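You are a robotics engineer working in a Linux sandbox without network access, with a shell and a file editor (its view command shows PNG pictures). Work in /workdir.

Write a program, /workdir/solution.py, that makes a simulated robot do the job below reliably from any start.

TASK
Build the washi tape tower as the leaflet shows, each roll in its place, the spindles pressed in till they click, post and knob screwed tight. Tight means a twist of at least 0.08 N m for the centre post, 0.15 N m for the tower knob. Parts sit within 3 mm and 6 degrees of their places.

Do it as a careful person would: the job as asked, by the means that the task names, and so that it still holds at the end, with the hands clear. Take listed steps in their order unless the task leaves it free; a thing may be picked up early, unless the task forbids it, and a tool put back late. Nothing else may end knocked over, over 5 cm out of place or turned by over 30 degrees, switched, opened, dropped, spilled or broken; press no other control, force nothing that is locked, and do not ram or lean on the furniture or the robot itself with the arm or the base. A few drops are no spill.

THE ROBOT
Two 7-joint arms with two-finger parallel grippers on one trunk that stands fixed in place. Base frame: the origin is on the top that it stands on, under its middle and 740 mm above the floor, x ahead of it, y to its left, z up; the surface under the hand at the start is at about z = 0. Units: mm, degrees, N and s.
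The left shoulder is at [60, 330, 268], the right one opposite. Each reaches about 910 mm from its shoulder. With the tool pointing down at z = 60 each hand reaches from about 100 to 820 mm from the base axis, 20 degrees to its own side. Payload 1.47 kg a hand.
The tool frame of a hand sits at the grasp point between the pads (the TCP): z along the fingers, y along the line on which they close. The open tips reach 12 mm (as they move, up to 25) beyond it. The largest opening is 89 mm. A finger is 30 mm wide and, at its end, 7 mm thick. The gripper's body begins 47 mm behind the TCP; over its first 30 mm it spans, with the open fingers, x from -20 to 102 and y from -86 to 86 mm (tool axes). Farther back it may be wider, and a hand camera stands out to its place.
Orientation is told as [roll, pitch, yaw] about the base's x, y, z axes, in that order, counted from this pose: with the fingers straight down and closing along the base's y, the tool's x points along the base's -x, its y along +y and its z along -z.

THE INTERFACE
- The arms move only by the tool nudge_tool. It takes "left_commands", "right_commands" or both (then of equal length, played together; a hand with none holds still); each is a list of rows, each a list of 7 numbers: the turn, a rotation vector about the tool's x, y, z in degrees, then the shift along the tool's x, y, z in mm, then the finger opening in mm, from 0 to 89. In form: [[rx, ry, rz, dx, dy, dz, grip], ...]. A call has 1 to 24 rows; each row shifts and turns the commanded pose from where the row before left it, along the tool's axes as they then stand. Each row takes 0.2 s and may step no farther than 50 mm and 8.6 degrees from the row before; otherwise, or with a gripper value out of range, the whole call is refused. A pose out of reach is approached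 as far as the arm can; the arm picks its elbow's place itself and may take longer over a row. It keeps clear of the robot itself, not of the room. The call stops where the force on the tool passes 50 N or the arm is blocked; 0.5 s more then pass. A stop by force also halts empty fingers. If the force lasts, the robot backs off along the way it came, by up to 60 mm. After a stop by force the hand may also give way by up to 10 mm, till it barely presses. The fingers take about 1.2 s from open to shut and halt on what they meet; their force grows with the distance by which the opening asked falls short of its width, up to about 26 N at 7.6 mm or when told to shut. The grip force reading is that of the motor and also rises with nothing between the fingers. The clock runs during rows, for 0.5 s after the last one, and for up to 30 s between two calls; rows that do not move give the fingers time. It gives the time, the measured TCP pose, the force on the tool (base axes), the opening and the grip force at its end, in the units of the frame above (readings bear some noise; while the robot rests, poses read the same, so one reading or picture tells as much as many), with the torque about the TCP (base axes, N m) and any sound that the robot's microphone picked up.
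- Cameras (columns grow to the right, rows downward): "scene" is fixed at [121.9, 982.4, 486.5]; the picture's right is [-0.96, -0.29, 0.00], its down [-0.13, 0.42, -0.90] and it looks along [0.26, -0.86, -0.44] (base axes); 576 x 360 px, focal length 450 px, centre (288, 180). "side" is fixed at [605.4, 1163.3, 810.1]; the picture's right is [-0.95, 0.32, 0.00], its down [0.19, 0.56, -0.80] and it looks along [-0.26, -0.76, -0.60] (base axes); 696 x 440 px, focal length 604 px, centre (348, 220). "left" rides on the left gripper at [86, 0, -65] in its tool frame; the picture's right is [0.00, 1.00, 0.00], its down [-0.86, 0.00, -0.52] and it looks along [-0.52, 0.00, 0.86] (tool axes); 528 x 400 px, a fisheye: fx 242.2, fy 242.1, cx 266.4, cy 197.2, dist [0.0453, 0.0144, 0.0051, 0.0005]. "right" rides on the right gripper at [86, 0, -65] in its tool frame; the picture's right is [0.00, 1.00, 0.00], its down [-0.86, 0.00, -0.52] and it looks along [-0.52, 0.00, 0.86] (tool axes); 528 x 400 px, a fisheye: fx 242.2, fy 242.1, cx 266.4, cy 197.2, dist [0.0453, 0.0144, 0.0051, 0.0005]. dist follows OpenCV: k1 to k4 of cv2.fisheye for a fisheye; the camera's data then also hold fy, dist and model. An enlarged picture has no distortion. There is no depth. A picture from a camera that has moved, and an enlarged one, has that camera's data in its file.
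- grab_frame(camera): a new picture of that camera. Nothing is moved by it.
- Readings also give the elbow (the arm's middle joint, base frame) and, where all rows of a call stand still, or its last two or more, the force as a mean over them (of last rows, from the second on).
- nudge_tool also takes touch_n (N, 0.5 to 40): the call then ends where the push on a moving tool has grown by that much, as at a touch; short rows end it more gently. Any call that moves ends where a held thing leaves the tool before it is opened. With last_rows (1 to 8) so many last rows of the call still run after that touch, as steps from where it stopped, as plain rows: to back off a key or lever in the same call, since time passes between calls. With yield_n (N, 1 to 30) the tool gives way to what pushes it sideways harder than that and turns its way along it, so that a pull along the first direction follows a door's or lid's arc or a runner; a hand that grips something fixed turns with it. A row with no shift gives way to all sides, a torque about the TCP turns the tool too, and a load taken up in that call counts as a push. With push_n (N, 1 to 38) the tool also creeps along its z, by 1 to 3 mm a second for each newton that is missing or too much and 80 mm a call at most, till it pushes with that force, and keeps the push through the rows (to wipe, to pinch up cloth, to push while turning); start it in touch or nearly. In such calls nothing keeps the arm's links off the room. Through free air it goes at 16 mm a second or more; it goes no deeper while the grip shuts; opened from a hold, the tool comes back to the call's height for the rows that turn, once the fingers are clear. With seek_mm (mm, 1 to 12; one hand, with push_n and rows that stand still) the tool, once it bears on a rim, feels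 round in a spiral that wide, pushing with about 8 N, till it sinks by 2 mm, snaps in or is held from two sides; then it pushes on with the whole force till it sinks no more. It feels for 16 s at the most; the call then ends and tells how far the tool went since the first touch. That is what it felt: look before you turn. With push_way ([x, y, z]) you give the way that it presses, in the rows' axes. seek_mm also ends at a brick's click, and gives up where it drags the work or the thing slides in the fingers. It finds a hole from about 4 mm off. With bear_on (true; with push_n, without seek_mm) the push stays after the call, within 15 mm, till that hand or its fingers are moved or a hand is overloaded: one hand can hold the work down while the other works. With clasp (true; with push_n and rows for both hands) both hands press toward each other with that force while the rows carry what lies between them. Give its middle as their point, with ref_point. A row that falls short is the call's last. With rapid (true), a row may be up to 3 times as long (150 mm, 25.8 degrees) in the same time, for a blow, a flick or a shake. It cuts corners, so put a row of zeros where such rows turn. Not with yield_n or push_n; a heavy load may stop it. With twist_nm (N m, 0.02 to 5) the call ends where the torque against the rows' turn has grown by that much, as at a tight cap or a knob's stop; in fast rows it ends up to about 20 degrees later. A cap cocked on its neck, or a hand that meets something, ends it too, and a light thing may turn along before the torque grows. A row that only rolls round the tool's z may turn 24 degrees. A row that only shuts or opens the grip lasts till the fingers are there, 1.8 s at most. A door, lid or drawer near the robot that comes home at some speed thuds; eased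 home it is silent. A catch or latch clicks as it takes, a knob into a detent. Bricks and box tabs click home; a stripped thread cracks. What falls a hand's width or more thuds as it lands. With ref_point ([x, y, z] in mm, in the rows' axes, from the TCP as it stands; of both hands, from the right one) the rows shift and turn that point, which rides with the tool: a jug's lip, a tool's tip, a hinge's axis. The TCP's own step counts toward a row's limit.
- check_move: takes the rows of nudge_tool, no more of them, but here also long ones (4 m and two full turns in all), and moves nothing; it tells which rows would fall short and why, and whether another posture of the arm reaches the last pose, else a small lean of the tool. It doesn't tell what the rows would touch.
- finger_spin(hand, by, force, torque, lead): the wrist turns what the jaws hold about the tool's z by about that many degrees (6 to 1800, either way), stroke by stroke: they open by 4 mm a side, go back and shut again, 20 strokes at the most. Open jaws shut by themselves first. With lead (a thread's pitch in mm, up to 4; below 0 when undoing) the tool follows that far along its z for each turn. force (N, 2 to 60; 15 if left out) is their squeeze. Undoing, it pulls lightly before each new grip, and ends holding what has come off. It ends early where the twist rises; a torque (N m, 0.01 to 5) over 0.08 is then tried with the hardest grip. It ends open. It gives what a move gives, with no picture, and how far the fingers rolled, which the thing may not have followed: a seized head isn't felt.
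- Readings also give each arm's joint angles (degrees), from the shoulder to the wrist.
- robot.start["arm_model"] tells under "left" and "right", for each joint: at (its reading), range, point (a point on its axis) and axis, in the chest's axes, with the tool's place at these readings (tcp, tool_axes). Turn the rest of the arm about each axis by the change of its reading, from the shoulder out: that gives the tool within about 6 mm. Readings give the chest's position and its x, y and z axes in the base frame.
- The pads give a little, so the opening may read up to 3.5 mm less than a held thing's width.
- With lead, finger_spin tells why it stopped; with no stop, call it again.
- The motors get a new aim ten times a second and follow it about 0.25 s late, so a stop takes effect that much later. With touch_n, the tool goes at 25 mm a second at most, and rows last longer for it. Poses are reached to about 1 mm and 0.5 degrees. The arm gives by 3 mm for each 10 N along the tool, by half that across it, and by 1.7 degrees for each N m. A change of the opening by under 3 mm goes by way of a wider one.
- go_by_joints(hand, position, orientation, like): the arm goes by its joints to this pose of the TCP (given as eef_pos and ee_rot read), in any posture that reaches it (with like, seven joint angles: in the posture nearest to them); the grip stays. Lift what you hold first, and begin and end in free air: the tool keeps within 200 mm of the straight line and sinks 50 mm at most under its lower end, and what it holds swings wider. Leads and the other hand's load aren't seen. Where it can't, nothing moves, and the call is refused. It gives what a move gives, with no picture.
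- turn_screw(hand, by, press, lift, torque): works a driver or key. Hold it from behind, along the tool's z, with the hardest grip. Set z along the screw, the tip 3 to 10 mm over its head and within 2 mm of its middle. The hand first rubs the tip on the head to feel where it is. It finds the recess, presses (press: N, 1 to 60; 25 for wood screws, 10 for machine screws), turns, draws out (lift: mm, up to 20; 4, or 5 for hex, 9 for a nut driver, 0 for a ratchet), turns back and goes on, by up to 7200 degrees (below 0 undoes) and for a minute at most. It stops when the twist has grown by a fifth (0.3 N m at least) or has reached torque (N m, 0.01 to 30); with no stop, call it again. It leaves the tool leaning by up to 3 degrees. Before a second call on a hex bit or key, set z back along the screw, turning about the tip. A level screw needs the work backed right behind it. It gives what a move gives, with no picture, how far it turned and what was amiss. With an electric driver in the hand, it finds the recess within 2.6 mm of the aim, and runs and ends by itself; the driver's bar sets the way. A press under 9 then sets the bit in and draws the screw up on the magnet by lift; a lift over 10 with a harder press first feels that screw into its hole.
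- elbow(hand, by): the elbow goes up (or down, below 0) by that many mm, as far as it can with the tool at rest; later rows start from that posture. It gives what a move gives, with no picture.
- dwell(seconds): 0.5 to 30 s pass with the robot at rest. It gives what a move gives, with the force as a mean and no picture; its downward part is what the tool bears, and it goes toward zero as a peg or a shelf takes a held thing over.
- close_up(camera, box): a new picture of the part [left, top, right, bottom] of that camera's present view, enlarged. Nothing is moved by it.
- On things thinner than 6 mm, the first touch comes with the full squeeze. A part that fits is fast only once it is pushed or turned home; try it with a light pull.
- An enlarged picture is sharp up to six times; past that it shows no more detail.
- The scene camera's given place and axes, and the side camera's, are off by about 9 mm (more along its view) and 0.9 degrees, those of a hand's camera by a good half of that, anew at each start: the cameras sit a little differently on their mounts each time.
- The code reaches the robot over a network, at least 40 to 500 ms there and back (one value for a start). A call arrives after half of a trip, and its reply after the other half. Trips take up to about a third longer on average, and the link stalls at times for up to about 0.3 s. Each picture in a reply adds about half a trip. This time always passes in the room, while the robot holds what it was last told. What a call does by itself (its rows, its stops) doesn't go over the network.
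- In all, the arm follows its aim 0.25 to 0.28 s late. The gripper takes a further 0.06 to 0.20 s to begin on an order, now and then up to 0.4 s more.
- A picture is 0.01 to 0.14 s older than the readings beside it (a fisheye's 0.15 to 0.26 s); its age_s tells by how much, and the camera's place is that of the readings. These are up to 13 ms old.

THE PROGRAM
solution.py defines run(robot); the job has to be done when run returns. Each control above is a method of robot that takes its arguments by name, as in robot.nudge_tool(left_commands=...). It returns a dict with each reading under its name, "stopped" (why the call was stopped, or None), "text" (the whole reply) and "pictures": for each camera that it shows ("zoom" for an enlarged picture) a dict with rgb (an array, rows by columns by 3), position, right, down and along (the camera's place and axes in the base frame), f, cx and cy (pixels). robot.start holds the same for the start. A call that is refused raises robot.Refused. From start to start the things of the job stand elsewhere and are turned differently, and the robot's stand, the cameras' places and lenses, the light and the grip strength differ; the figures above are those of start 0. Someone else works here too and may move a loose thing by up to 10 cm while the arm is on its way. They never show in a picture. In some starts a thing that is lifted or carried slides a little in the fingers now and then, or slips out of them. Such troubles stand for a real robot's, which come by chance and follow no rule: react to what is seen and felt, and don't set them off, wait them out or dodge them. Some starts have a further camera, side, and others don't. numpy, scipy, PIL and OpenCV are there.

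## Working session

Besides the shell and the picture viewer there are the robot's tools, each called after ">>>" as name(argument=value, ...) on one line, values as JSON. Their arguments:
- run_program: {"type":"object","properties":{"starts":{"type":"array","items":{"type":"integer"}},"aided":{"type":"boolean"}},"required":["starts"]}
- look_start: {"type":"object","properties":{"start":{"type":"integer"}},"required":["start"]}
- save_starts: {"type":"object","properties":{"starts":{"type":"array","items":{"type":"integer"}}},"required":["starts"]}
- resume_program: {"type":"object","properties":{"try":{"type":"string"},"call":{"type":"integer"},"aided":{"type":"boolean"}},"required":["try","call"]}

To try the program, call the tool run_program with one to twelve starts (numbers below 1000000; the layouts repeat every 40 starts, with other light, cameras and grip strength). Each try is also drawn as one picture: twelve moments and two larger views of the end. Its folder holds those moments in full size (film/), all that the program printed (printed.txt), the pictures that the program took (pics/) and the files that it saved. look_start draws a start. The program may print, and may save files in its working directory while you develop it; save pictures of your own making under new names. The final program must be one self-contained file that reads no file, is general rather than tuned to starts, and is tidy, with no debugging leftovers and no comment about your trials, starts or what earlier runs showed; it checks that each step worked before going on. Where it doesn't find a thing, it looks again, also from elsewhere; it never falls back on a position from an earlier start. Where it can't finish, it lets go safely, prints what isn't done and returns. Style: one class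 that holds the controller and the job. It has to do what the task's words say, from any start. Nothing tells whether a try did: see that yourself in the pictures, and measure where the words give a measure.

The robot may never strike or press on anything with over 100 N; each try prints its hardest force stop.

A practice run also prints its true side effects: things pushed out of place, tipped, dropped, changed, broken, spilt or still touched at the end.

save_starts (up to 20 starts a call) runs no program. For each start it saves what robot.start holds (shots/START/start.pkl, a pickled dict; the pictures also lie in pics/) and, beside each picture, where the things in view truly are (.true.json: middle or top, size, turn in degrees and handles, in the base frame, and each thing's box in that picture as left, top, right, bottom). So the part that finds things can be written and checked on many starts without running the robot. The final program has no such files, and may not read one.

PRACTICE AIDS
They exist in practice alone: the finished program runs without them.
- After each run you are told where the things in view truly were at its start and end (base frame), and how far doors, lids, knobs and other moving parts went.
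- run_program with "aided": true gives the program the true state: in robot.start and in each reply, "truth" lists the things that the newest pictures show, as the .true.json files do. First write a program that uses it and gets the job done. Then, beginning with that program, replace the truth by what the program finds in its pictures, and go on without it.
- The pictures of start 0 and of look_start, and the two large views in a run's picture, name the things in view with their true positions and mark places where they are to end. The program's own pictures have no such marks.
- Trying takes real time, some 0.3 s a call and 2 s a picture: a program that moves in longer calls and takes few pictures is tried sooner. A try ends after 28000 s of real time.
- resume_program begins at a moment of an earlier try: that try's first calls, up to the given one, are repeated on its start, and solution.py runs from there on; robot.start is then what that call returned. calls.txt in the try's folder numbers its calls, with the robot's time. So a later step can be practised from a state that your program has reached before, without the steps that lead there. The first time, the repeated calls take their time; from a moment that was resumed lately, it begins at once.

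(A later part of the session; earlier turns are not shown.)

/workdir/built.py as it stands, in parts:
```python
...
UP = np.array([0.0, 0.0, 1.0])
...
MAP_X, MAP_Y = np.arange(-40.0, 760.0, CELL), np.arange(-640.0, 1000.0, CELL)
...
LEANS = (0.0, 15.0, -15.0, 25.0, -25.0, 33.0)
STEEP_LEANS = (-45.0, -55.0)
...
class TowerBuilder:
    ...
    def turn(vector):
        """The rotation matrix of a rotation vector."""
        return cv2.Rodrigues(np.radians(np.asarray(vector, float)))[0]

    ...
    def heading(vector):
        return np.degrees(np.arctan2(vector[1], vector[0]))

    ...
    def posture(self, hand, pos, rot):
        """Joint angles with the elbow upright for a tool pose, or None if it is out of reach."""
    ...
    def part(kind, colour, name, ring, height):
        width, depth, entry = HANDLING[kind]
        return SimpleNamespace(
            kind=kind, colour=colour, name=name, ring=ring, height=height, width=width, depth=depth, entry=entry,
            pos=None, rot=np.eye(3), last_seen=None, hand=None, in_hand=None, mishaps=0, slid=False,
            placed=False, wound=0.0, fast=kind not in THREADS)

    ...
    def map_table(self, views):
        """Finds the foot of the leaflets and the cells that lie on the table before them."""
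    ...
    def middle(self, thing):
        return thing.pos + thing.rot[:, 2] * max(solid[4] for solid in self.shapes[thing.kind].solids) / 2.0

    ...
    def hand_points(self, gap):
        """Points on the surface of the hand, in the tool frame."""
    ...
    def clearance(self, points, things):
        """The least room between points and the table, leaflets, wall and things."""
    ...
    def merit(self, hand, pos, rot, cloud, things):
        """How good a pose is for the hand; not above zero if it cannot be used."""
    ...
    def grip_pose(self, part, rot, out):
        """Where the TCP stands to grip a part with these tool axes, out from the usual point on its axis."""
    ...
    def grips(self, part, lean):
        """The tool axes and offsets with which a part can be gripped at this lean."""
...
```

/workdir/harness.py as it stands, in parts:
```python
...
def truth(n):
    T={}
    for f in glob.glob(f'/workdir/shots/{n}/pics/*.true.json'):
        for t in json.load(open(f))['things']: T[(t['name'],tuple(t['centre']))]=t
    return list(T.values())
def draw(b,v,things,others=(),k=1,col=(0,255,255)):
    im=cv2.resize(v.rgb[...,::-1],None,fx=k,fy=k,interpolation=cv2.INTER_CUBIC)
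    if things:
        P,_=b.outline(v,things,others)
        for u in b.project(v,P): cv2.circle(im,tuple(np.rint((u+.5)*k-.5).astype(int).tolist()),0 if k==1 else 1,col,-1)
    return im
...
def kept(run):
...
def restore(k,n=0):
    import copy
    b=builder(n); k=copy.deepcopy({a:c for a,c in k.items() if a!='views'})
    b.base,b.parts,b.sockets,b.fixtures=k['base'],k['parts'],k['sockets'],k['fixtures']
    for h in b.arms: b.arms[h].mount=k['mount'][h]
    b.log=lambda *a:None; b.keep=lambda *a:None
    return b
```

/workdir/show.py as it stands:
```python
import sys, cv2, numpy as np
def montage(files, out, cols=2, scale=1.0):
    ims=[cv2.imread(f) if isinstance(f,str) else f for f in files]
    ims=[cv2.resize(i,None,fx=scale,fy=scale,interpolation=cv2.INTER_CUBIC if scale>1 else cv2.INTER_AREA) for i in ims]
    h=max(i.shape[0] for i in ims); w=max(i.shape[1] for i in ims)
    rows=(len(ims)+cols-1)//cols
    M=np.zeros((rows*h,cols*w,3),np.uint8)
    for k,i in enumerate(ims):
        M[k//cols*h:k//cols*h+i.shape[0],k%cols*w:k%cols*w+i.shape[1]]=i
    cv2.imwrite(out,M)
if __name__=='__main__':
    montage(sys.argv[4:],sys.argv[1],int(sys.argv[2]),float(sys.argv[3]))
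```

```bash
cd /workdir && for s in 4 13; do echo "=== $s"; grep -v "^[0-9]* \+\[" runs/025_start$s/log.txt | grep -E "DROP|DONE|FAILED|TROUBLE|truth|fallen\?|plan|pick|gripped|put down|change" | cut -c1-190 | awk '!/fallen\?/ || c[$1]++<2' | head -90; done
```

```text
=== 4
112 plan centre post left lean 0.000 heading -45.000 21.910
140 pick centre post [419.79 -68.04 3.97] [-0.45 -0.01 -0.03] q 0.713
149 gripped 16.100 27.500 [-0.01 -0.00 58.50]
156 DROP centre post [407.60 86.80 114.60] 7 9
158 TROUBLE centre post let go for practice [407.60 86.60 114.80] 5.000 0
182 TROUBLE centre post it is not down on its seat [409.80 116.10 249.00] 88.300 0
199 gripped 15.700 28.100 [0.12 -0.00 62.00]
375     truth tape tower base [405.00 86.00 13.00] -90.000 0
375     truth centre post [405.00 86.00 57.00] -39.000 0
375 DONE centre post
375 plan spindle in the brown ring left lean 15.000 heading -0.000 21.913
384 pick spindle in the brown ring [259.50 317.27 -0.07] [-0.00 0.18 -0.07] q 0.560
392 gripped 25.700 27.900 [16.58 -0.00 71.13]
400 DROP spindle in the brown ring [442.20 118.80 202.40] 9 14
402 TROUBLE spindle in the brown ring let go for practice [442.90 118.50 202.60] 0.000 0
416     truth tape spindle [445.00 116.00 28.00] 179.000 90
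429   change [454.00 128.00 15.00] 0.652
429   change [436.00 92.00 15.00] 0.576
429   change [634.00 -78.00 15.00] 0.438
429   fallen? spindle in the brown ring 0.810 [446.62 116.06 28.00] [-0.23 -0.97 0.00] [0.53 0.56 0.00 90.00 15.00]
429   fallen? spindle in the brown ring 0.810 [446.62 116.06 28.00] [-0.23 -0.97 0.00] [0.53 0.56 0.00 90.00 15.00]
429 plan spindle in the brown ring left lean 0.000 heading -103.119 19.590
473 pick spindle in the brown ring [450.29 155.74 28.00] [-5.75 -0.73 0.00] q 0.173
473 TROUBLE spindle in the brown ring it is not where it was seen [451.80 136.10 99.10] 45.700 0
494   change [454.00 132.00 15.00] 0.663
494   change [642.00 396.00 15.00] 0.611
494   change [436.00 96.00 15.00] 0.601
494   fallen? spindle in the brown ring 0.800 [446.76 116.18 28.00] [-0.23 -0.97 0.00] [0.50 0.59 0.00 90.00 15.00]
494   fallen? spindle in the brown ring 0.800 [446.76 116.18 28.00] [-0.23 -0.97 0.00] [0.50 0.59 0.00 90.00 15.00]
494 plan spindle in the brown ring left lean 0.000 heading -103.192 19.587
539 pick spindle in the brown ring [451.81 155.28 28.00] [-4.42 -1.31 0.00] q 0.166
539 TROUBLE spindle in the brown ring it is not where it was seen [451.50 135.50 99.60] 45.500 0
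560   change [454.00 132.00 15.00] 0.660
560   change [642.00 394.00 15.00] 0.610
560   change [436.00 96.00 15.00] 0.595
560   fallen? spindle in the brown ring 0.846 [613.67 400.09 13.00] [1.00 0.04 -0.00] [0.53 0.63 0.00 90.00 0.00]
560   fallen? spindle in the brown ring 0.788 [461.26 122.40 13.00] [0.51 -0.86 -0.00] [0.47 0.63 0.00 90.00 0.00]
560 TROUBLE spindle in the brown ring no hand gets at it [453.00 185.80 249.90] 88.500 0
621   change [454.00 148.00 15.00] 0.690
621   change [550.00 686.00 15.00] 0.651
621   change [576.00 654.00 15.00] 0.543
621   fallen? spindle in the brown ring 0.948 [466.15 141.98 28.00] [-0.61 0.79 0.00] [0.67 0.56 0.00 90.00 15.00]
621   fallen? spindle in the brown ring 0.940 [461.12 123.72 13.00] [0.59 -0.81 -0.00] [0.70 0.48 0.00 90.00 0.00]
621 plan spindle in the brown ring left lean -45.000 heading -52.628 9.005
659 pick spindle in the brown ring [492.50 113.20 28.00] [1.15 4.20 -0.00] q 0.135
659 TROUBLE spindle in the brown ring it is not where it was seen [447.40 166.80 101.30] 46.100 0
659 FAILED spindle in the brown ring the step with the spindle in the brown ring keeps failing
665 plan brown roll left lean 0.000 heading 45.000 21.357
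670     truth maple washi roll [424.00 502.00 15.00] 19.000 0
670 pick brown roll [355.19 461.66 0.01] [-3.64 -4.84 0.01] q 0.072
670 TROUBLE brown roll it is not where it was seen [357.40 466.70 90.90] 62.000 0
694   change [426.00 498.00 15.00] 0.875
694   change [448.00 734.00 15.00] 0.696
694   change [262.00 676.00 15.00] 0.526
694   fallen? brown roll 1.090 [425.79 502.21 15.00] [0.00 0.00 1.00] [0.64 0.92 0.32 0.00 0.00]
694   fallen? brown roll 0.909 [421.13 501.84 21.00] [1.00 -0.05 0.00] [0.55 0.79 1.16 90.00 0.00]
694 plan brown roll left lean 0.000 heading 30.000 21.849
728 pick brown roll [424.49 502.38 -0.14] [-1.30 0.17 -0.14] q 0.538
737 gripped 41.000 26.900 [-0.50 -0.00 35.00]
744 DROP brown roll [544.70 287.40 165.40] 10 32
746 TROUBLE brown roll let go for practice [544.80 287.50 165.50] 0.000 0
758     truth maple washi roll [520.00 338.00 15.00] -28.000 0
770   change [524.00 342.00 15.00] 0.820
770   change [440.00 96.00 15.00] 0.516
770   change [620.00 394.00 15.00] 0.443
770   fallen? brown roll 1.039 [521.97 338.27 15.00] [0.00 0.00 1.00] [0.62 0.86 0.30 0.00 0.00]
770   fallen? brown roll 0.950 [524.39 335.29 21.00] [-0.69 0.72 0.00] [0.55 0.83 0.56 90.00 0.00]
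770 plan brown roll left lean 15.000 heading -150.000 0.890
812 pick brown roll [521.20 338.00 -0.05] [-0.77 -0.27 -0.05] q 0.517
821 gripped 42.100 27.500 [8.28 0.00 37.85]
831     truth maple washi roll [400.00 341.00 56.00] 123.000 0
846 put down brown roll [0.52 -0.44 -0.03] [-0.00 -0.00 1.00]
851 DONE brown roll
851 plan knob left lean 0.000 heading -0.000 20.791
857     truth maple washi roll [400.00 339.00 15.00] 123.000 0
857 pick knob [292.34 145.62 -0.02] [0.06 0.17 -0.02] q 0.568
866 gripped 27.900 27.700 [-0.12 0.00 36.30]
874 DROP knob [381.50 -219.60 74.60] 14 16
876 TROUBLE knob let go for practice [381.60 -219.80 75.10] 0.000 0
902   change [384.00 -222.00 15.00] 0.714
902   change [432.00 -476.00 15.00] 0.625
902   change [376.00 -474.00 15.00] 0.528
902   fallen? knob 1.208 [381.39 -220.24 14.55] [0.00 0.00 1.00] [0.73 0.95 0.00 0.00 0.00]
902   fallen? knob 1.067 [387.23 -222.76 13.65] [-0.93 0.37 -0.00] [0.59 0.95 0.00 90.00 0.00]
902 plan knob left lean 0.000 heading -60.000 21.991
938 pick knob [381.17 -220.76 -0.01] [-0.23 -0.51 -0.01] q 0.587
946 gripped 27.400 27.900 [0.11 -0.00 36.50]
971 put down knob [0.54 -0.46 -0.09] [-0.00 -0.00 1.00]
976 DONE knob
976 plan cream roll left lean 15.000 heading -75.000 12.889
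=== 13
96 plan centre post left lean 0.000 heading -60.000 21.903
122 pick centre post [413.14 -211.84 3.97] [-0.61 0.85 -0.03] q 0.677
130 gripped 15.700 27.500 [0.02 -0.00 58.50]
135 DROP centre post [387.20 -115.70 187.70] 3 9
137 TROUBLE centre post let go for practice [387.20 -115.80 187.80] 0.100 0
150     truth centre post [399.00 -167.00 42.00] -77.000 0
160   change [604.00 -252.00 15.00] 0.586
160   change [402.00 -162.00 15.00] 0.479
160   change [564.00 -254.00 15.00] 0.361
160   fallen? centre post 1.090 [398.83 -167.77 42.00] [0.00 0.00 1.00] [0.69 0.80 0.00 0.00 0.00]
160   fallen? centre post 1.044 [398.84 -167.97 40.25] [-0.01 0.00 1.00] [0.70 0.79 0.00 8.00 0.00]
160 plan centre post left lean 0.000 heading -60.000 21.867
199 pick centre post [398.68 -167.03 -0.03] [-0.14 0.74 -0.03] q 0.649
207 gripped 15.900 27.300 [-0.16 0.00 58.30]
239 TROUBLE centre post it is not down on its seat [366.20 -54.70 160.60] 25.600 0
255 gripped 15.700 27.800 [0.11 0.00 61.67]
394     truth tape tower base [364.00 -68.00 13.00] -88.000 0
394     truth centre post [364.00 -68.00 57.00] -69.000 0
394 DONE centre post
394 plan spindle in the brown ring left lean 0.000 heading -60.000 21.984
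400 pick spindle in the brown ring [236.97 19.71 -0.01] [0.61 1.66 -0.01] q 0.607
407 gripped 25.600 28.100 [-0.51 0.00 69.50]
411 DROP spindle in the brown ring [289.50 -15.00 199.30] 3 13
413 TROUBLE spindle in the brown ring let go for practice [289.50 -14.90 199.10] 0.000 0
424     truth tape spindle [200.00 0.00 13.00] -93.000 90
434   change [186.00 -6.00 15.00] 0.520
434   change [236.00 4.00 15.00] 0.503
434   change [386.00 12.00 15.00] 0.321
434   fallen? spindle in the brown ring 0.866 [208.55 -2.89 13.00] [1.00 -0.05 -0.00] [0.56 0.61 0.00 90.00 0.00]
434   fallen? spindle in the brown ring 0.865 [199.84 -2.45 13.00] [-1.00 0.05 0.00] [0.55 0.64 0.00 90.00 0.00]
434 plan spindle in the brown ring left lean -45.000 heading 177.309 3.305
478 pick spindle in the brown ring [166.38 0.20 12.99] [-0.72 1.14 -0.01] q 0.423
486 gripped 25.700 27.900 [39.89 0.00 64.08]
510 put down spindle in the brown ring [-0.58 0.20 9.10] [0.00 0.00 1.00]
514 plan spindle in the brown ring left lean 0.000 heading -30.000 21.832
517     truth tape spindle [301.00 161.00 41.00] 26.000 180
517 pick spindle in the brown ring [300.69 160.00 0.01] [1.27 -0.20 0.01] q 0.280
517 TROUBLE spindle in the brown ring it is not where it was seen [298.80 161.90 124.90] 46.500 0
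537   change [308.00 162.00 15.00] 0.750
537   change [388.00 14.00 15.00] 0.417
537   change [582.00 218.00 15.00] 0.400
537   fallen? spindle in the brown ring 0.851 [301.61 159.65 41.00] [0.00 0.00 1.00] [0.45 0.81 0.00 0.00 0.00]
537   fallen? spindle in the brown ring 0.829 [301.12 159.48 49.97] [-0.01 0.00 1.00] [0.51 0.74 0.00 8.00 0.00]
537 plan spindle in the brown ring left lean 0.000 heading -30.000 21.837
573 pick spindle in the brown ring [300.59 159.91 -0.49] [-1.03 0.26 0.01] q 0.325
581 gripped 25.800 27.300 [0.60 0.00 69.70]
622     truth tape spindle [410.00 -66.00 47.00] 58.000 180
639 TROUBLE spindle in the brown ring it is not seen on the tower [410.80 -67.50 189.70] 36.500 0
662   change [424.00 -66.00 15.00] 0.593
662   change [594.00 -252.00 15.00] 0.549
662   change [384.00 -72.00 15.00] 0.490
662   fallen? spindle in the brown ring 0.828 [406.23 -67.01 28.00] [0.98 0.19 -0.00] [0.50 0.65 0.00 90.00 15.00]
662   fallen? spindle in the brown ring 0.817 [413.45 -65.70 28.00] [0.99 0.14 -0.00] [0.50 0.64 0.00 90.00 15.00]
698 TROUBLE spindle in the brown ring no hand gets at it [265.90 575.20 329.70] 89.000 0
723   change [422.00 -64.00 15.00] 0.590
723   change [586.00 -256.00 15.00] 0.489
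723   change [626.00 -252.00 15.00] 0.446
723   fallen? spindle in the brown ring 0.810 [592.16 -262.57 13.00] [1.00 0.09 -0.00] [0.57 0.49 0.00 90.00 0.00]
723   fallen? spindle in the brown ring 0.800 [403.34 -66.80 28.00] [0.99 0.17 -0.00] [0.50 0.59 0.00 90.00 15.00]
723 TROUBLE spindle in the brown ring no hand gets at it [378.00 -48.30 251.50] 89.000 0
723 FAILED spindle in the brown ring the step with the spindle in the brown ring keeps failing
755 plan brown roll left lean -25.000 heading 135.000 10.743
771 pick brown roll [69.08 201.04 -0.04] [0.67 0.48 -0.04] q 0.455
778 gripped 41.900 27.400 [-13.83 0.00 38.46]
786 DROP brown roll [197.20 -84.70 170.80] 21 33
788 TROUBLE brown roll let go for practice [197.10 -84.50 170.70] 0.100 0
798     truth maple washi roll [160.00 -141.00 20.00] -19.000 90
798     truth tape spindle [173.00 -106.00 16.00] -29.000 85
808   change [162.00 -142.00 15.00] 0.842
808   change [414.00 -62.00 15.00] 0.606
808   change [-28.00 -316.00 15.00] 0.538
808   fallen? spindle in the green ring 0.892 [165.44 -125.52 13.00] [-0.31 -0.95 0.00] [0.48 0.82 0.00 90.00 0.00]
808   fallen? spindle in the green ring 0.881 [-45.96 -339.01 13.00] [-1.00 -0.08 -0.00] [0.68 0.40 0.00 90.00 0.00]
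808   change [414.00 -62.00 15.00] 0.606
808   change [-28.00 -316.00 15.00] 0.538
808   change [192.00 -72.00 15.00] 0.509
808 TROUBLE brown roll no hand gets at it [217.60 -61.60 249.30] 88.700 0
862   change [426.00 -66.00 15.00] 0.609
862   change [200.00 -76.00 15.00] 0.595
862   change [194.00 -140.00 15.00] 0.513
862   fallen? brown roll 0.829 [174.95 -144.46 21.00] [-0.24 -0.97 0.00] [0.71 0.35 1.80 90.00 0.00]
862   fallen? brown roll 0.814 [189.60 -146.57 36.00] [0.15 0.99 0.00] [0.65 0.41 1.46 90.00 15.00]
862 plan brown roll left lean -55.000 heading -103.782 0.092
905 pick brown roll [174.60 -130.74 21.00] [-3.93 -0.85 0.00] q 0.272
905 TROUBLE brown roll it is not where it was seen [177.70 -133.00 85.40] 61.900 0
925   change [162.00 -142.00 15.00] 0.852
925   change [410.00 -66.00 15.00] 0.577
925   change [188.00 -76.00 15.00] 0.535
925   fallen? spindle in the green ring 0.888 [165.14 -126.12 13.00] [-0.31 -0.95 0.00] [0.48 0.82 0.00 90.00 0.00]
925   fallen? spindle in the green ring 0.870 [423.69 -57.69 28.00] [-0.82 -0.57 0.00] [0.58 0.58 0.00 90.00 15.00]
```

```bash
cd /workdir && cat t16.py t17.py; ls runs | tail -30
```

```text
from harness import *
from built import *
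ims=[]
for run,pi in (('023_start11',0),('023_start8',0),('020_start5',1)):
    K=kept(run); k=[k for k in K if k['tag']=='seek'][0]
    b=restore(k); views=k['views']; part=b.parts[pi]
    del b.log; b.log=lambda *a: print(*[np.round(x,2) if not isinstance(x,str) else x for x in a])
    old=[kk for kk in K if kk['tag']=='survey'][0]['views']
    b.map_table(old)
    bo=restore([kk for kk in K if kk['tag']=='pick'][0]); b.first_look=old,bo.things()
    t=time.time(); b.find_fallen(part,views); print(run,time.time()-t)
    row=[draw(b,v,[part] if part.pos is not None else [],b.things(but=[part])) for v in views]
    grid=np.dstack([*np.meshgrid(MAP_X, MAP_Y), np.full(b.bare.shape, 15.0)])
    c=b.change_at(views,grid); r=int((part.last_seen[1]-MAP_Y[0])/2)
    row.append(cv2.cvtColor((c[r-200:r+200]*255).astype(np.uint8),cv2.COLOR_GRAY2BGR))
    ims.append(np.hstack(row))
cv2.imwrite('v/a.png',np.vstack(ims))
from harness import *
from built import *
import cProfile,pstats
for run,pi,mid,ax in (('023_start11',0,[439.72,-223.14,7.85],[-0.91,-0.42,0]),('023_start8',0,[318.88,-83.84,22.85],[0.49,-0.87,0]),('020_start5',1,[458.15,145.82,13],[-.63,.78,0])):
    K=kept(run); k=[k for k in K if k['tag']=='seek'][0]
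    b=restore(k); views=k['views']; part=b.parts[pi]
    del b.log; b.log=lambda *a: print(*[np.round(x,2) if not isinstance(x,str) else x for x in a])
    old=[kk for kk in K if kk['tag']=='survey'][0]['views']
    b.map_table(old)
    if pi==1:
        bo=restore([kk for kk in K if kk['tag']=='pick'][0]); b.first_look=old,bo.things()
        cProfile.run('b.find_fallen(part,views)','/tmp/p'); pstats.Stats('/tmp/p').sort_stats('cumtime').print_stats(12)
    b.reachable=lambda hand,pos,rot: b.posture(hand,pos,rot) is not None
    part.rot=b.turn(UP*b.heading(np.array(ax)))@LYING; part.pos=np.zeros(3); part.pos=np.array(mid)-b.middle(part)
    print(run,b.free_spots())
    for poses,leans in [(b.stands,STEEP_LEANS),(b.beds,LEANS+STEEP_LEANS)]:
        t=time.time(); rests=poses(part); g=b.plan(part,rests,leans); print(poses.__name__,len(rests),g and (g[0],g[2]),time.time()-t)
019_start2
019_start3
020_start1
020_start3
020_start5
020_start8
021_start1
021_start10
021_start11
021_start12
021_start6
021_start7
021_start8
021_start9
022_start10
022_start11
022_start6
022_start8
023_start10
023_start11
023_start6
023_start8
024_start10
024_start12
024_start6
024_start9
025_start13
025_start15
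025_start2
025_start4
```

```bash
cd /workdir && for s in 2 15; do echo "=== $s"; grep -B6 -m1 "no room" runs/025_start$s/log.txt | cut -c1-330; done; python3 - <<'E'
from harness import *
for s in (2,4,13,15):
    K=kept(f'025_start{s}')
    print(s,[(i,k['tag'][:4],int(k['time'])) for i,k in enumerate(K) if k['tag'] in('seek','pick','survey')])
E
```

```text
=== 2
947   fallen? knob 1.131 [370.90 164.35 12.53] [0.85 0.53 -0.01] [0.72 0.93 0.00 78.00 0.00]
947   fallen? knob 1.088 [374.35 168.15 14.55] [0.00 0.00 1.00] [0.67 0.84 0.00 0.00 0.00]
947   fallen? knob 1.035 [377.64 167.00 12.36] [-0.98 -0.10 0.15] [0.63 0.91 0.00 102.00 0.00]
982 plan knob left lean -45.000 heading -148.147 5.816
995 pick knob [358.44 157.10 13.65] [-0.28 -0.04 0.00] q 0.392
1004 gripped 27.900 28.300 [15.41 0.00 39.33]
1005 TROUBLE knob the hand finds no room to set it down [390.00 178.80 49.50] 27.900 0
=== 15
680   fallen? brown roll 0.910 [403.94 132.54 15.00] [0.00 0.00 1.00] [0.59 0.88 3.92 0.00 0.00]
680   fallen? brown roll 0.879 [407.73 129.59 30.00] [0.00 0.00 1.00] [0.55 0.77 1.82 0.00 15.00]
680   fallen? brown roll 0.823 [410.96 130.14 36.00] [-0.92 -0.39 0.00] [0.53 0.74 2.63 90.00 15.00]
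680 plan brown roll left lean -45.000 heading -166.101 9.498
723 pick brown roll [390.82 128.78 21.04] [-0.28 -0.06 0.04] q 0.678
730 gripped 40.500 24.800 [18.67 0.00 36.16]
731 TROUBLE brown roll the hand finds no room to set it down [427.80 137.80 52.90] 40.500 0
2 [(0, 'surv', 121), (1, 'pick', 146), (3, 'seek', 185), (5, 'seek', 243), (7, 'seek', 300), (9, 'seek', 358), (10, 'pick', 404), (11, 'seek', 432), (12, 'pick', 470), (14, 'seek', 509), (15, 'pick', 549), (16, 'pick', 602), (17, 'pick', 637), (18, 'seek', 660), (19, 'pick', 701), (20, 'seek', 726), (21, 'pick', 764), (22, 'pick', 777), (23, 'seek', 818), (24, 'pick', 861), (25, 'pick', 908), (27, 'seek', 947), (28, 'pick', 995), (29, 'pick', 1027), (31, 'seek', 1072), (32, 'pick', 1109)]
4 [(0, 'surv', 112), (1, 'pick', 140), (3, 'seek', 181), (7, 'pick', 383), (9, 'seek', 428), (10, 'pick', 473), (12, 'seek', 494), (13, 'pick', 539), (15, 'seek', 560), (16, 'seek', 620), (17, 'pick', 659), (18, 'pick', 670), (19, 'seek', 693), (20, 'pick', 727), (21, 'seek', 769), (22, 'pick', 811), (23, 'pick', 856), (24, 'seek', 902), (25, 'pick', 937), (26, 'pick', 983), (27, 'seek', 1026), (28, 'pick', 1065)]
13 [(0, 'surv', 95), (1, 'pick', 122), (3, 'seek', 160), (4, 'pick', 198), (9, 'pick', 399), (11, 'seek', 434), (12, 'pick', 478), (13, 'pick', 517), (14, 'seek', 536), (15, 'pick', 573), (22, 'seek', 662), (24, 'seek', 723), (25, 'pick', 771), (26, 'seek', 807), (28, 'seek', 862), (29, 'pick', 905), (30, 'seek', 924), (32, 'seek', 979), (33, 'pick', 1019), (34, 'pick', 1060), (35, 'seek', 1098), (36, 'pick', 1142)]
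15 [(0, 'surv', 99), (1, 'pick', 127), (3, 'seek', 162), (5, 'seek', 229), (7, 'seek', 292), (9, 'seek', 360), (10, 'pick', 441), (12, 'seek', 479), (13, 'pick', 527), (14, 'pick', 560), (15, 'pick', 595), (19, 'pick', 643), (21, 'seek', 679), (22, 'pick', 722), (25, 'pick', 784), (26, 'seek', 818), (27, 'pick', 866), (28, 'seek', 886), (29, 'seek', 942), (30, 'pick', 981), (31, 'seek', 1000), (32, 'pick', 1040), (33, 'pick', 1051), (35, 'seek', 1087), (36, 'pick', 1122)]
```

```bash
cd /workdir && for s in 2 15; do echo "=== $s"; grep -E "DROP|DONE|FAILED|TROUBLE|truth|fallen\?|plan|pick" runs/025_start$s/log.txt | cut -c1-150 | awk '!/fallen\?/ || c[$1]++<1' | grep -v "let go" | head -60; done
```

```text
=== 2
121 plan centre post left lean 0.000 heading -15.000 21.920
146 pick centre post [387.31 257.44 3.97] [-0.21 -0.12 -0.03] q 0.665
159 DROP centre post [421.10 377.80 190.70] 4 9
172     truth centre post [531.00 350.00 8.00] -17.000 90
185   fallen? centre post 1.169 [531.60 349.83 7.85] [0.30 0.95 0.00] [0.71 0.92 0.00 90.00 0.00]
185 TROUBLE centre post no hand gets at it [403.10 400.20 250.20] 89.000 0
244   fallen? centre post 1.178 [531.28 349.67 7.85] [0.31 0.95 0.00] [0.72 0.92 0.00 90.00 0.00]
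244 TROUBLE centre post no hand gets at it [505.30 335.00 249.00] 89.000 0
300   fallen? centre post 1.183 [531.30 349.42 7.85] [0.31 0.95 0.00] [0.72 0.94 0.00 90.00 0.00]
300 TROUBLE centre post no hand gets at it [503.60 336.10 249.00] 89.000 0
358   fallen? centre post 1.186 [531.18 349.50 7.85] [0.31 0.95 -0.00] [0.72 0.93 0.00 90.00 0.00]
358 TROUBLE centre post no hand gets at it [504.00 334.60 249.90] 89.000 0
358 FAILED centre post the step with the centre post keeps failing
397 plan spindle in the brown ring left lean 0.000 heading -15.000 21.968
404 pick spindle in the brown ring [313.69 257.47 -0.05] [0.30 0.28 -0.05] q 0.517
409 TROUBLE spindle in the brown ring the fingers met something on their way down [313.10 258.40 79.00] 46.100 0
432   fallen? spindle in the brown ring 0.946 [313.45 257.54 41.00] [0.00 0.00 1.00] [0.59 0.71 0.00 0.00 0.00]
432 plan spindle in the brown ring left lean 0.000 heading -15.000 21.970
470 pick spindle in the brown ring [313.62 257.58 -0.50] [0.17 0.04 -0.00] q 0.525
484 DROP spindle in the brown ring [440.50 364.30 200.50] 6 12
498     truth maple washi roll [291.00 391.00 8.00] 5.000 0
509   fallen? centre post 1.182 [531.62 349.88 7.85] [0.30 0.95 0.00] [0.71 0.93 0.00 90.00 0.00]
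509 plan spindle in the brown ring left lean 0.000 heading 49.687 1.376
550 pick spindle in the brown ring [282.37 318.18 13.01] [1.56 -0.66 0.01] q 0.313
590 plan spindle in the brown ring left lean -45.000 heading 81.294 17.933
602 pick spindle in the brown ring [485.99 138.36 13.01] [-0.78 -3.18 0.01] q 0.354
633 plan spindle in the brown ring left lean 0.000 heading -30.000 21.905
638 pick spindle in the brown ring [317.18 198.57 0.02] [-0.26 -0.42 0.02] q 0.278
638 TROUBLE spindle in the brown ring it is not where it was seen [317.50 198.80 124.40] 46.300 0
660   fallen? spindle in the brown ring 0.793 [335.97 189.30 13.00] [-0.89 0.45 0.00] [0.37 0.84 0.00 90.00 0.00]
690 plan spindle in the brown ring left lean 0.000 heading -26.629 10.997
702 pick spindle in the brown ring [368.64 167.38 13.00] [-4.43 -3.31 0.00] q 0.079
702 TROUBLE spindle in the brown ring it is not where it was seen [320.40 197.80 84.30] 46.300 0
727   fallen? spindle in the brown ring 0.963 [391.16 -180.05 13.00] [1.00 0.01 0.00] [0.76 0.40 0.00 90.00 0.00]
727 plan spindle in the brown ring left lean 0.000 heading 0.469 20.238
764 pick spindle in the brown ring [348.54 -188.61 13.01] [-1.12 -8.22 0.01] q 0.275
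764 TROUBLE spindle in the brown ring it is not where it was seen [408.50 -180.00 83.80] 45.300 0
764 FAILED spindle in the brown ring the step with the spindle in the brown ring keeps failing
773 plan brown roll left lean 0.000 heading 60.000 21.787
778 pick brown roll [252.74 779.00 -0.06] [0.08 -0.05 -0.06] q 0.524
795 DROP brown roll [508.20 161.00 163.90] 21 27
808     truth maple washi roll [514.00 226.00 15.00] 45.000 0
819   fallen? centre post 1.213 [531.25 349.76 7.85] [0.31 0.95 -0.00] [0.76 0.90 0.00 90.00 0.00]
819 plan brown roll left lean 0.000 heading -165.000 9.425
862 pick brown roll [514.11 225.04 0.06] [-0.28 -0.09 0.06] q 0.509
883     truth maple washi roll [320.00 100.00 56.00] 165.000 0
902 DONE brown roll
902 plan knob left lean 0.000 heading -45.000 21.330
908     truth maple washi roll [319.00 99.00 15.00] 165.000 0
908 pick knob [421.07 171.80 -0.02] [0.42 0.05 -0.02] q 0.516
923 DROP knob [433.00 334.20 167.00] 5 17
947   fallen? centre post 1.187 [531.39 349.67 7.85] [0.30 0.95 0.00] [0.72 0.93 0.00 90.00 0.00]
982 plan knob left lean -45.000 heading -148.147 5.816
995 pick knob [358.44 157.10 13.65] [-0.28 -0.04 0.00] q 0.392
1005 TROUBLE knob the hand finds no room to set it down [390.00 178.80 49.50] 27.900 0
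1008 TROUBLE knob the hand finds no room to set it down [390.30 178.00 160.20] 27.900 0
1010 TROUBLE knob the hand finds no room to set it down [389.60 178.70 212.40] 27.900 0
1013 TROUBLE knob the hand finds no room to set it down [391.30 178.90 262.40] 27.900 0
1013 FAILED knob the step with the knob keeps failing
1022 plan cream roll left lean 0.000 heading 135.000 17.743
=== 15
100 plan centre post left lean 0.000 heading -60.000 21.830
127 pick centre post [408.30 -160.33 3.97] [-0.26 -0.16 -0.03] q 0.705
140 DROP centre post [405.80 -99.00 190.60] 2 10
152     truth tape tower base [386.00 16.00 13.00] -90.000 0
152     truth centre post [402.00 -82.00 14.00] -150.000 81
163   fallen? centre post 1.183 [404.03 -99.22 7.85] [0.12 -0.99 -0.00] [0.71 0.94 0.00 90.00 0.00]
199 TROUBLE centre post no hand gets at it [265.90 575.50 330.40] 88.600 0
229   fallen? centre post 1.181 [404.57 -99.92 7.85] [0.12 -0.99 -0.00] [0.71 0.94 0.00 90.00 0.00]
261 TROUBLE centre post no hand gets at it [265.60 575.70 330.50] 88.400 0
292   fallen? centre post 1.188 [404.16 -99.61 7.85] [0.12 -0.99 -0.00] [0.72 0.95 0.00 90.00 0.00]
328 TROUBLE centre post no hand gets at it [264.80 575.20 330.10] 88.200 0
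361   fallen? centre post 1.187 [404.10 -99.92 7.85] [0.13 -0.99 -0.00] [0.71 0.94 0.00 90.00 0.00]
396 TROUBLE centre post no hand gets at it [264.70 575.50 329.70] 88.200 0
396 FAILED centre post the step with the centre post keeps failing
396 plan spindle in the brown ring right lean 0.000 heading -0.000 21.780
441 pick spindle in the brown ring [305.87 -299.31 -0.08] [-0.21 0.53 -0.08] q 0.576
457 DROP spindle in the brown ring [431.60 15.60 200.90] 13 16
469     truth tape spindle [509.00 -21.00 13.00] 136.000 90
480   fallen? centre post 1.190 [403.14 -99.53 7.85] [0.11 -0.99 -0.00] [0.73 0.93 0.00 90.00 0.00]
516 plan spindle in the brown ring left lean -15.000 heading -133.693 10.111
527 pick spindle in the brown ring [480.73 -50.82 13.00] [-0.65 1.03 -0.00] q 0.410
540     truth tape spindle [160.00 -80.00 54.00] 144.000 90
555 plan spindle in the brown ring left lean -45.000 heading -126.293 18.959
560     truth tape spindle [160.00 -79.00 13.00] 144.000 90
560 pick spindle in the brown ring [135.92 -113.05 12.98] [-0.93 0.13 -0.02] q 0.486
591 plan spindle in the brown ring left lean 0.000 heading -60.000 21.786
596     truth tape spindle [261.00 60.00 41.00] -77.000 0
596 pick spindle in the brown ring [260.94 59.97 -0.07] [-0.01 -1.37 -0.07] q 0.569
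618     truth tape spindle [433.00 15.00 56.00] -61.000 1
638     truth tape tower base [387.00 15.00 13.00] -90.000 0
638     truth tape spindle [433.00 15.00 48.00] -61.000 0
638 DONE spindle in the brown ring
638 plan brown roll left lean 0.000 heading -45.000 20.285
644 pick brown roll [308.71 371.43 -0.09] [-0.11 -0.55 -0.09] q 0.530
657 DROP brown roll [441.20 81.40 165.40] 12 18
670     truth maple washi roll [405.00 133.00 21.00] 103.000 90
680   fallen? centre post 1.191 [401.55 -83.67 7.85] [-0.15 0.99 0.00] [0.73 0.93 0.00 90.00 0.00]
680 plan brown roll left lean -45.000 heading -166.101 9.498
723 pick brown roll [390.82 128.78 21.04] [-0.28 -0.06 0.04] q 0.678
731 TROUBLE brown roll the hand finds no room to set it down [427.80 137.80 52.90] 40.500 0
734 TROUBLE brown roll the hand finds no room to set it down [424.90 138.90 159.50] 40.500 0
773     truth maple washi roll [434.00 15.00 30.00] -165.000 180
773 DONE brown roll
779 plan knob right lean 0.000 heading -0.000 21.894
784 pick knob [370.58 -311.25 -0.02] [-1.02 0.43 -0.02] q 0.570
796 DROP knob [386.30 -209.30 166.20] 4 18
819   fallen? centre post 1.221 [403.63 -97.46 7.85] [0.05 -1.00 -0.00] [0.75 0.94 0.00 90.00 0.00]
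854 plan knob left lean 25.000 heading -120.000 9.798
866 pick knob [381.07 -207.57 0.01] [2.13 1.17 0.01] q 0.260
866 TROUBLE knob it is not where it was seen [377.40 -212.80 94.80] 47.900 0
886   fallen? knob 1.069 [383.97 -207.57 13.65] [-0.94 -0.35 0.00] [0.60 0.95 0.00 90.00 0.00]
886 TROUBLE knob no hand gets at it [393.20 -182.00 249.50] 88.400 0
942   fallen? centre post 1.178 [407.65 -97.36 7.85] [0.11 -0.99 -0.00] [0.72 0.91 0.00 90.00 0.00]
942 plan knob left lean 25.000 heading -120.000 9.674
982 pick knob [381.25 -207.55 0.01] [0.98 1.37 0.01] q 0.264
982 TROUBLE knob it is not where it was seen [379.10 -211.20 94.60] 47.500 0
1000   fallen? knob 1.064 [380.71 -208.50 14.55] [0.00 0.00 1.00] [0.63 0.87 0.00 0.00 0.00]
1000 plan knob left lean 25.000 heading -120.000 9.362
1041 pick knob [380.61 -208.41 0.01] [-0.10 0.09 0.01] q 0.262
1041 TROUBLE knob it is not where it was seen [378.40 -212.60 94.90] 47.200 0
```

```bash
cd /workdir && cat > t18.py <<'E'
from harness import *
ims=[]
for s,i in ((4,10),(13,12),(13,13),(15,27),(2,28),(2,15),(13,29),(15,13)):
    K=kept(f'025_start{s}'); k=K[i]; b=restore(k); v=k['views'][0]
    im=draw(b,v,k['things'],[],1); im=cv2.resize(im,(440,440)); cv2.putText(im,f'{s}/{i}',(5,20),0,0.7,(255,255,255),2); ims.append(im)
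cv2.imwrite('v/a.png',np.vstack([np.hstack(ims[:4]),np.hstack(ims[4:])]))
E
python3 t18.py
```

```text
(no output)
```

View /workdir/v/a.png

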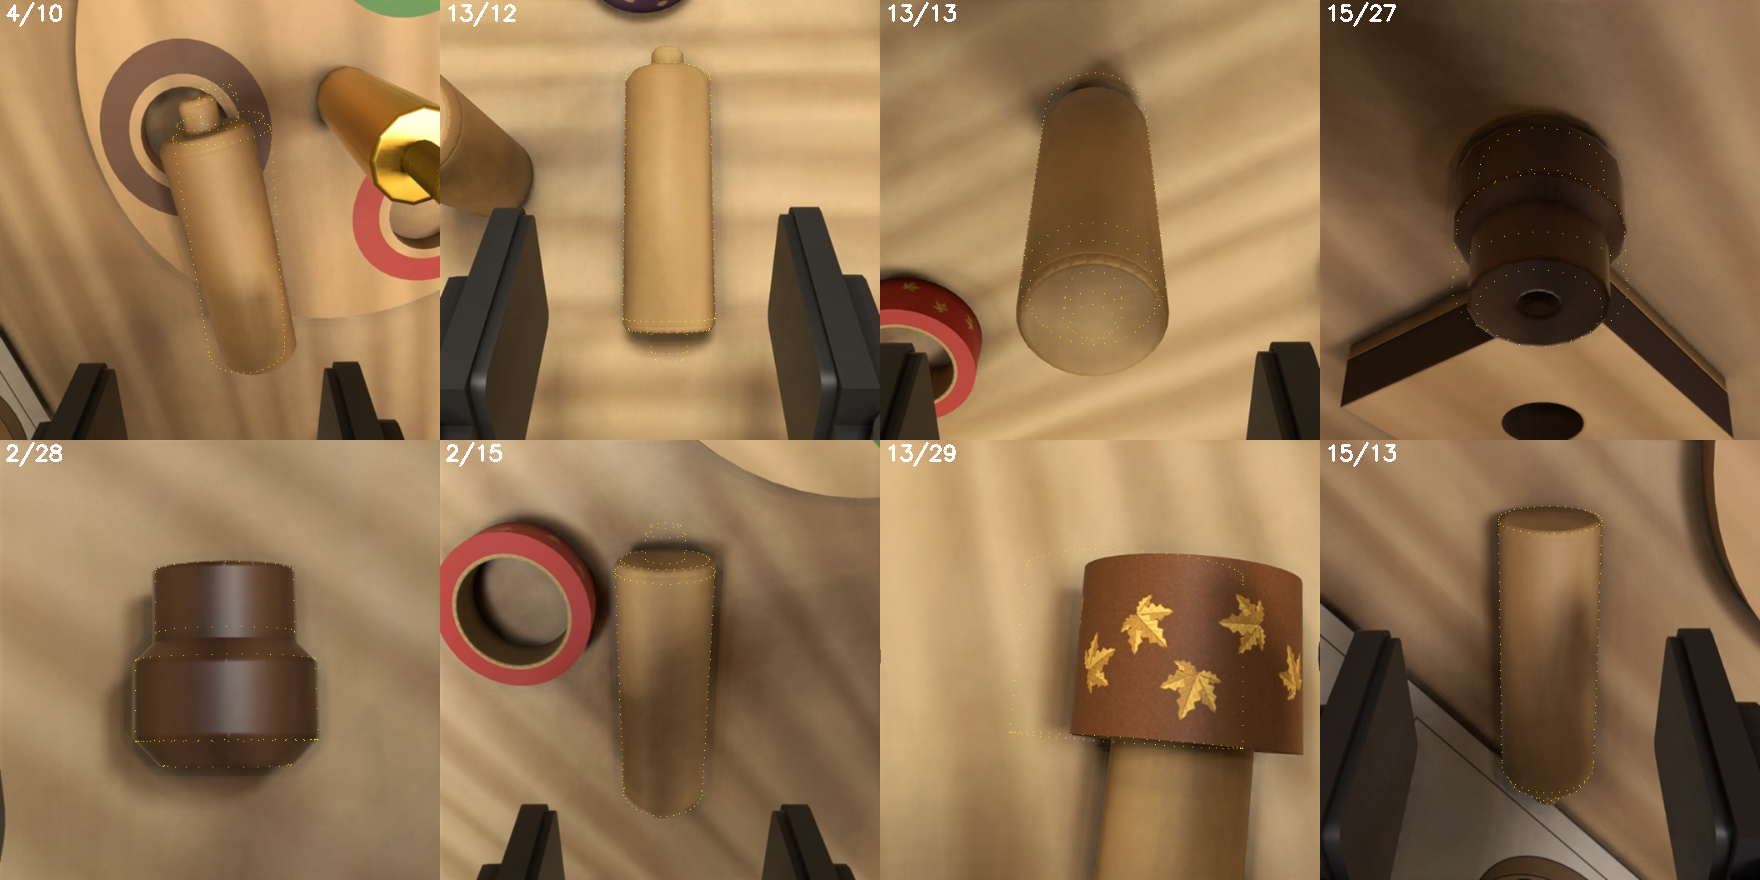

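```bash
cd /workdir && cat > t19.py <<'E'
from harness import *
from built import *
CASES=(('025_start2',3,0,[531.6,349.83,7.85],[.3,.95,0]),('025_start15',3,0,[402,-82,14],[-.14,.98,0.15]),('025_start15',28,16,[383.97,-207.57,13.65],[-.94,-.35,0]),('025_start13',26,4,[160,-141,21],[.33,.94,0]),('025_start4',9,1,[445,116,28],[0,-1,0]))
if __name__=='__main__':
  for run,i,pi,mid,ax in CASES:
    K=kept(run); k=K[i]
    b=restore(k); part=b.parts[pi]
    b.map_table(K[0]['views'])
    b.reachable=lambda hand,pos,rot: b.posture(hand,pos,rot) is not None
    ax=np.array(ax)/np.linalg.norm(ax)
    part.rot=b.turn(UP*b.heading(ax))@b.turn([0,np.degrees(np.arccos(ax[2])),0]); part.pos=np.zeros(3); part.pos=np.array(mid)-b.middle(part)
    print(run,part.name,'leaflet',b.leaflet,'boards',np.interp(mid[1],MAP_Y,b.boards),'base',b.base.pos.round())
    things=b.things(but=[part]); cloud=b.hand_points(part.width+20)
    for lean in LEANS+STEEP_LEANS:
        row=[]
        for rot,out in b.grips(part,lean):
            pos=b.grip_pose(part,rot,out); pts=pos+cloud@rot.T
            cl=[(b.clearance(pts,[t]),t.kind) for t in things]; c0=b.clearance(pts,[])
            c=min(cl); row.append(f"{c[0]:.0f}{'' if c[0]>=c0 else c[1][:4]}/{max(b.merit(h,pos,rot,cloud,things) for h in b.arms):.0f}")
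        print('  ',lean,row)
E
python3 t19.py
```

```text
025_start2 centre post leaflet 551.0 boards 550.0 base [424. 411.   0.]
   0.0 ['-13/0', '-7/0', '-18/0', '-13/0', '-7/0', '-18/0']
   15.0 ['-8/0', '-2/0', '-14/0', '-18/0', '-12/0', '-24/0']
   -15.0 ['-18/0', '-12/0', '-24/0', '-8/0', '-2/0', '-14/0']
   25.0 ['-6/0', '0/0', '-11/0', '-23/0', '-17/0', '-29/0']
   -25.0 ['-23/0', '-17/0', '-29/0', '-6/0', '0/0', '-11/0']
   33.0 ['-5/-4', '1/-2', '-10/0', '-28/0', '-22/0', '-33/0']
   -45.0 ['-37/0', '-6/-8']
   -55.0 ['-43/0', '-8/-10']
025_start15 centre post leaflet 548.0 boards 548.0 base [387.  15.  -0.]
   0.0 ['11base/7', '5hold/2', '-7base/-8', '11base/7', '5hold/2', '-7base/-8']
   15.0 ['9base/6', '5hold/2', '7base/4', '11base/7', '4hold/1', '-4base/-6']
   -15.0 ['11base/7', '4hold/1', '-4base/-6', '9base/6', '5hold/2', '7base/3']
   25.0 ['16base/13', '6hold/3', '12base/9', '12base/8', '10hold/7', '-2base/-4']
   -25.0 ['12base/8', '10hold/7', '-2base/-4', '16base/12', '6hold/3', '12base/8']
   33.0 ['22base/18', '7hold/3', '11base/8', '5base/2', '17hold/13', '-8base/-9']
   -45.0 ['8base/4', '21base/16']
   -55.0 ['10base/7', '12spin/7']
025_start15 knob leaflet 548.0 boards 733.0 base [387.  16.  -0.]
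   0.0 ['-15hold/-16', '-15hold/0']
   15.0 ['-15hold/-17', '-16hold/0']
   -15.0 ['-16hold/-17', '-15hold/0']
   25.0 ['-15hold/-16', '-10hold/0']
   -25.0 ['-10hold/0', '-15hold/0']
   33.0 ['-14hold/-16', '-3hold/0']
   -45.0 ['9hold/0', '-13hold/0']
   -55.0 ['7hold/0', '-13hold/0']
025_start13 brown roll leaflet 484.0 boards 476.0 base [364. -69.   0.]
   0.0 ['23spin/0', '23spin/11']
   15.0 ['9spin/0', '-1spin/-3']
   -15.0 ['37spin/21', '9spin/0']
   25.0 ['-1spin/0', '-8spin/-9']
   -25.0 ['13spin/9', '-1spin/0']
   33.0 ['-5spin/0', '-10spin/-10']
   -45.0 ['-9spin/0', '-17colu/0']
   -55.0 ['-11spin/0', '-36colu/0']
025_start4 spindle in the brown ring leaflet 550.0 boards 550.0 base [406.  86.   0.]
   0.0 ['3post/0', '23post/19', '-6post/-7', '3post/0', '23post/18', '-6post/-7']
   15.0 ['8post/5', '15base/11', '-3post/-5', '-6post/-7', '5post/2', '-5post/-7']
   -15.0 ['-6post/-7', '5post/2', '-5post/-7', '8post/4', '15base/11', '-3post/-5']
   25.0 ['8post/4', '14base/10', '-2post/-4', '-7post/-8', '-5post/-7', '-7post/-8']
   -25.0 ['-7post/-8', '-5post/-7', '-7post/-8', '8post/4', '14base/10', '-2post/-4']
   33.0 ['8post/4', '14base/9', '-1post/-3', '-5post/-6', '-5post/-7', '-5post/-7']
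   -45.0 ['-5post/-6', '9post/5']
   -55.0 ['-5post/-6', '10post/6']
```

```bash
cd /workdir && grep -B6 -m1 "fingers met" runs/025_start2/log.txt | cut -c1-200; grep -c "touch" runs/02[345]*/log.txt | tr '\n' ' '; grep -l "fingers met" runs/*/log.txt; python3 - <<'E'
from harness import *
for t in truth(2):
    if 'washi' not in t['name']: print({k:v for k,v in t.items() if k!='box'})
E
grep -E "^(40[0-9]) " runs/025_start2/log.txt | cut -c1-200; grep -n "" runs/025_start2/calls.txt | awk '$0 ~ / 40[4-9]\./' | cut -c1-260 | head
```

```text
358   fallen? centre post 1.078 [532.47 347.71 7.85] [-0.39 -0.92 0.00] [0.64 0.87 0.00 90.00 0.00]
358   fallen? centre post 1.067 [532.44 347.69 7.85] [-0.38 -0.92 -0.00] [0.64 0.86 0.00 90.00 0.00]
358 TROUBLE centre post no hand gets at it [504.00 334.60 249.90] 89.000 0
358 FAILED centre post the step with the centre post keeps failing
397 plan spindle in the brown ring left lean 0.000 heading -15.000 21.968
404 pick spindle in the brown ring [313.69 257.47 -0.05] [0.30 0.28 -0.05] q 0.517
409 TROUBLE spindle in the brown ring the fingers met something on their way down [313.10 258.40 79.00] 46.100 0
runs/023_start10/log.txt:0 runs/023_start11/log.txt:0 runs/023_start6/log.txt:0 runs/023_start8/log.txt:0 runs/024_start10/log.txt:2 runs/024_start12/log.txt:1 runs/024_start6/log.txt:3 runs/024_start9/log.txt:1 runs/025_start13/log.txt:2 runs/025_start15/log.txt:0 runs/025_start2/log.txt:1 runs/025_start4/log.txt:0 runs/025_start2/log.txt
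{'name': 'tape tower base', 'centre': [425.0, 412.0, 13.0], 'size': [148.0, 148.0, 25.0], 'yaw': -81.0, 'tilt': 0, 'foot_top_z': [0.0, 25.0]}
{'name': 'three-armed plate', 'centre': [199.0, 244.0, 5.0], 'size': [119.0, 103.0, 9.0], 'yaw': -16.0, 'tilt': 0, 'foot_top_z': [0.0, 9.0]}
{'name': 'centre post', 'centre': [387.0, 258.0, 46.0], 'size': [16.0, 16.0, 84.0], 'yaw': -98.0, 'tilt': 0, 'foot_top_z': [4.0, 88.0]}
{'name': 'tape spindle', 'centre': [255.0, 623.0, 41.0], 'size': [26.0, 26.0, 83.0], 'yaw': -87.0, 'tilt': 0, 'foot_top_z': [0.0, 83.0]}
{'name': 'tape spindle', 'centre': [229.0, 499.0, 41.0], 'size': [26.0, 26.0, 83.0], 'yaw': -12.0, 'tilt': 0, 'foot_top_z': [0.0, 83.0]}
404 pick spindle in the brown ring [313.69 257.47 -0.05] [0.30 0.28 -0.05] q 0.517
409 TROUBLE spindle in the brown ring the fingers met something on their way down [313.10 258.40 79.00] 46.100 0
202:202 404.4 s nudge_tool
203:203 404.6 s close_up
204:204 406.3 s nudge_tool
205:205 408.9 s nudge_tool
```

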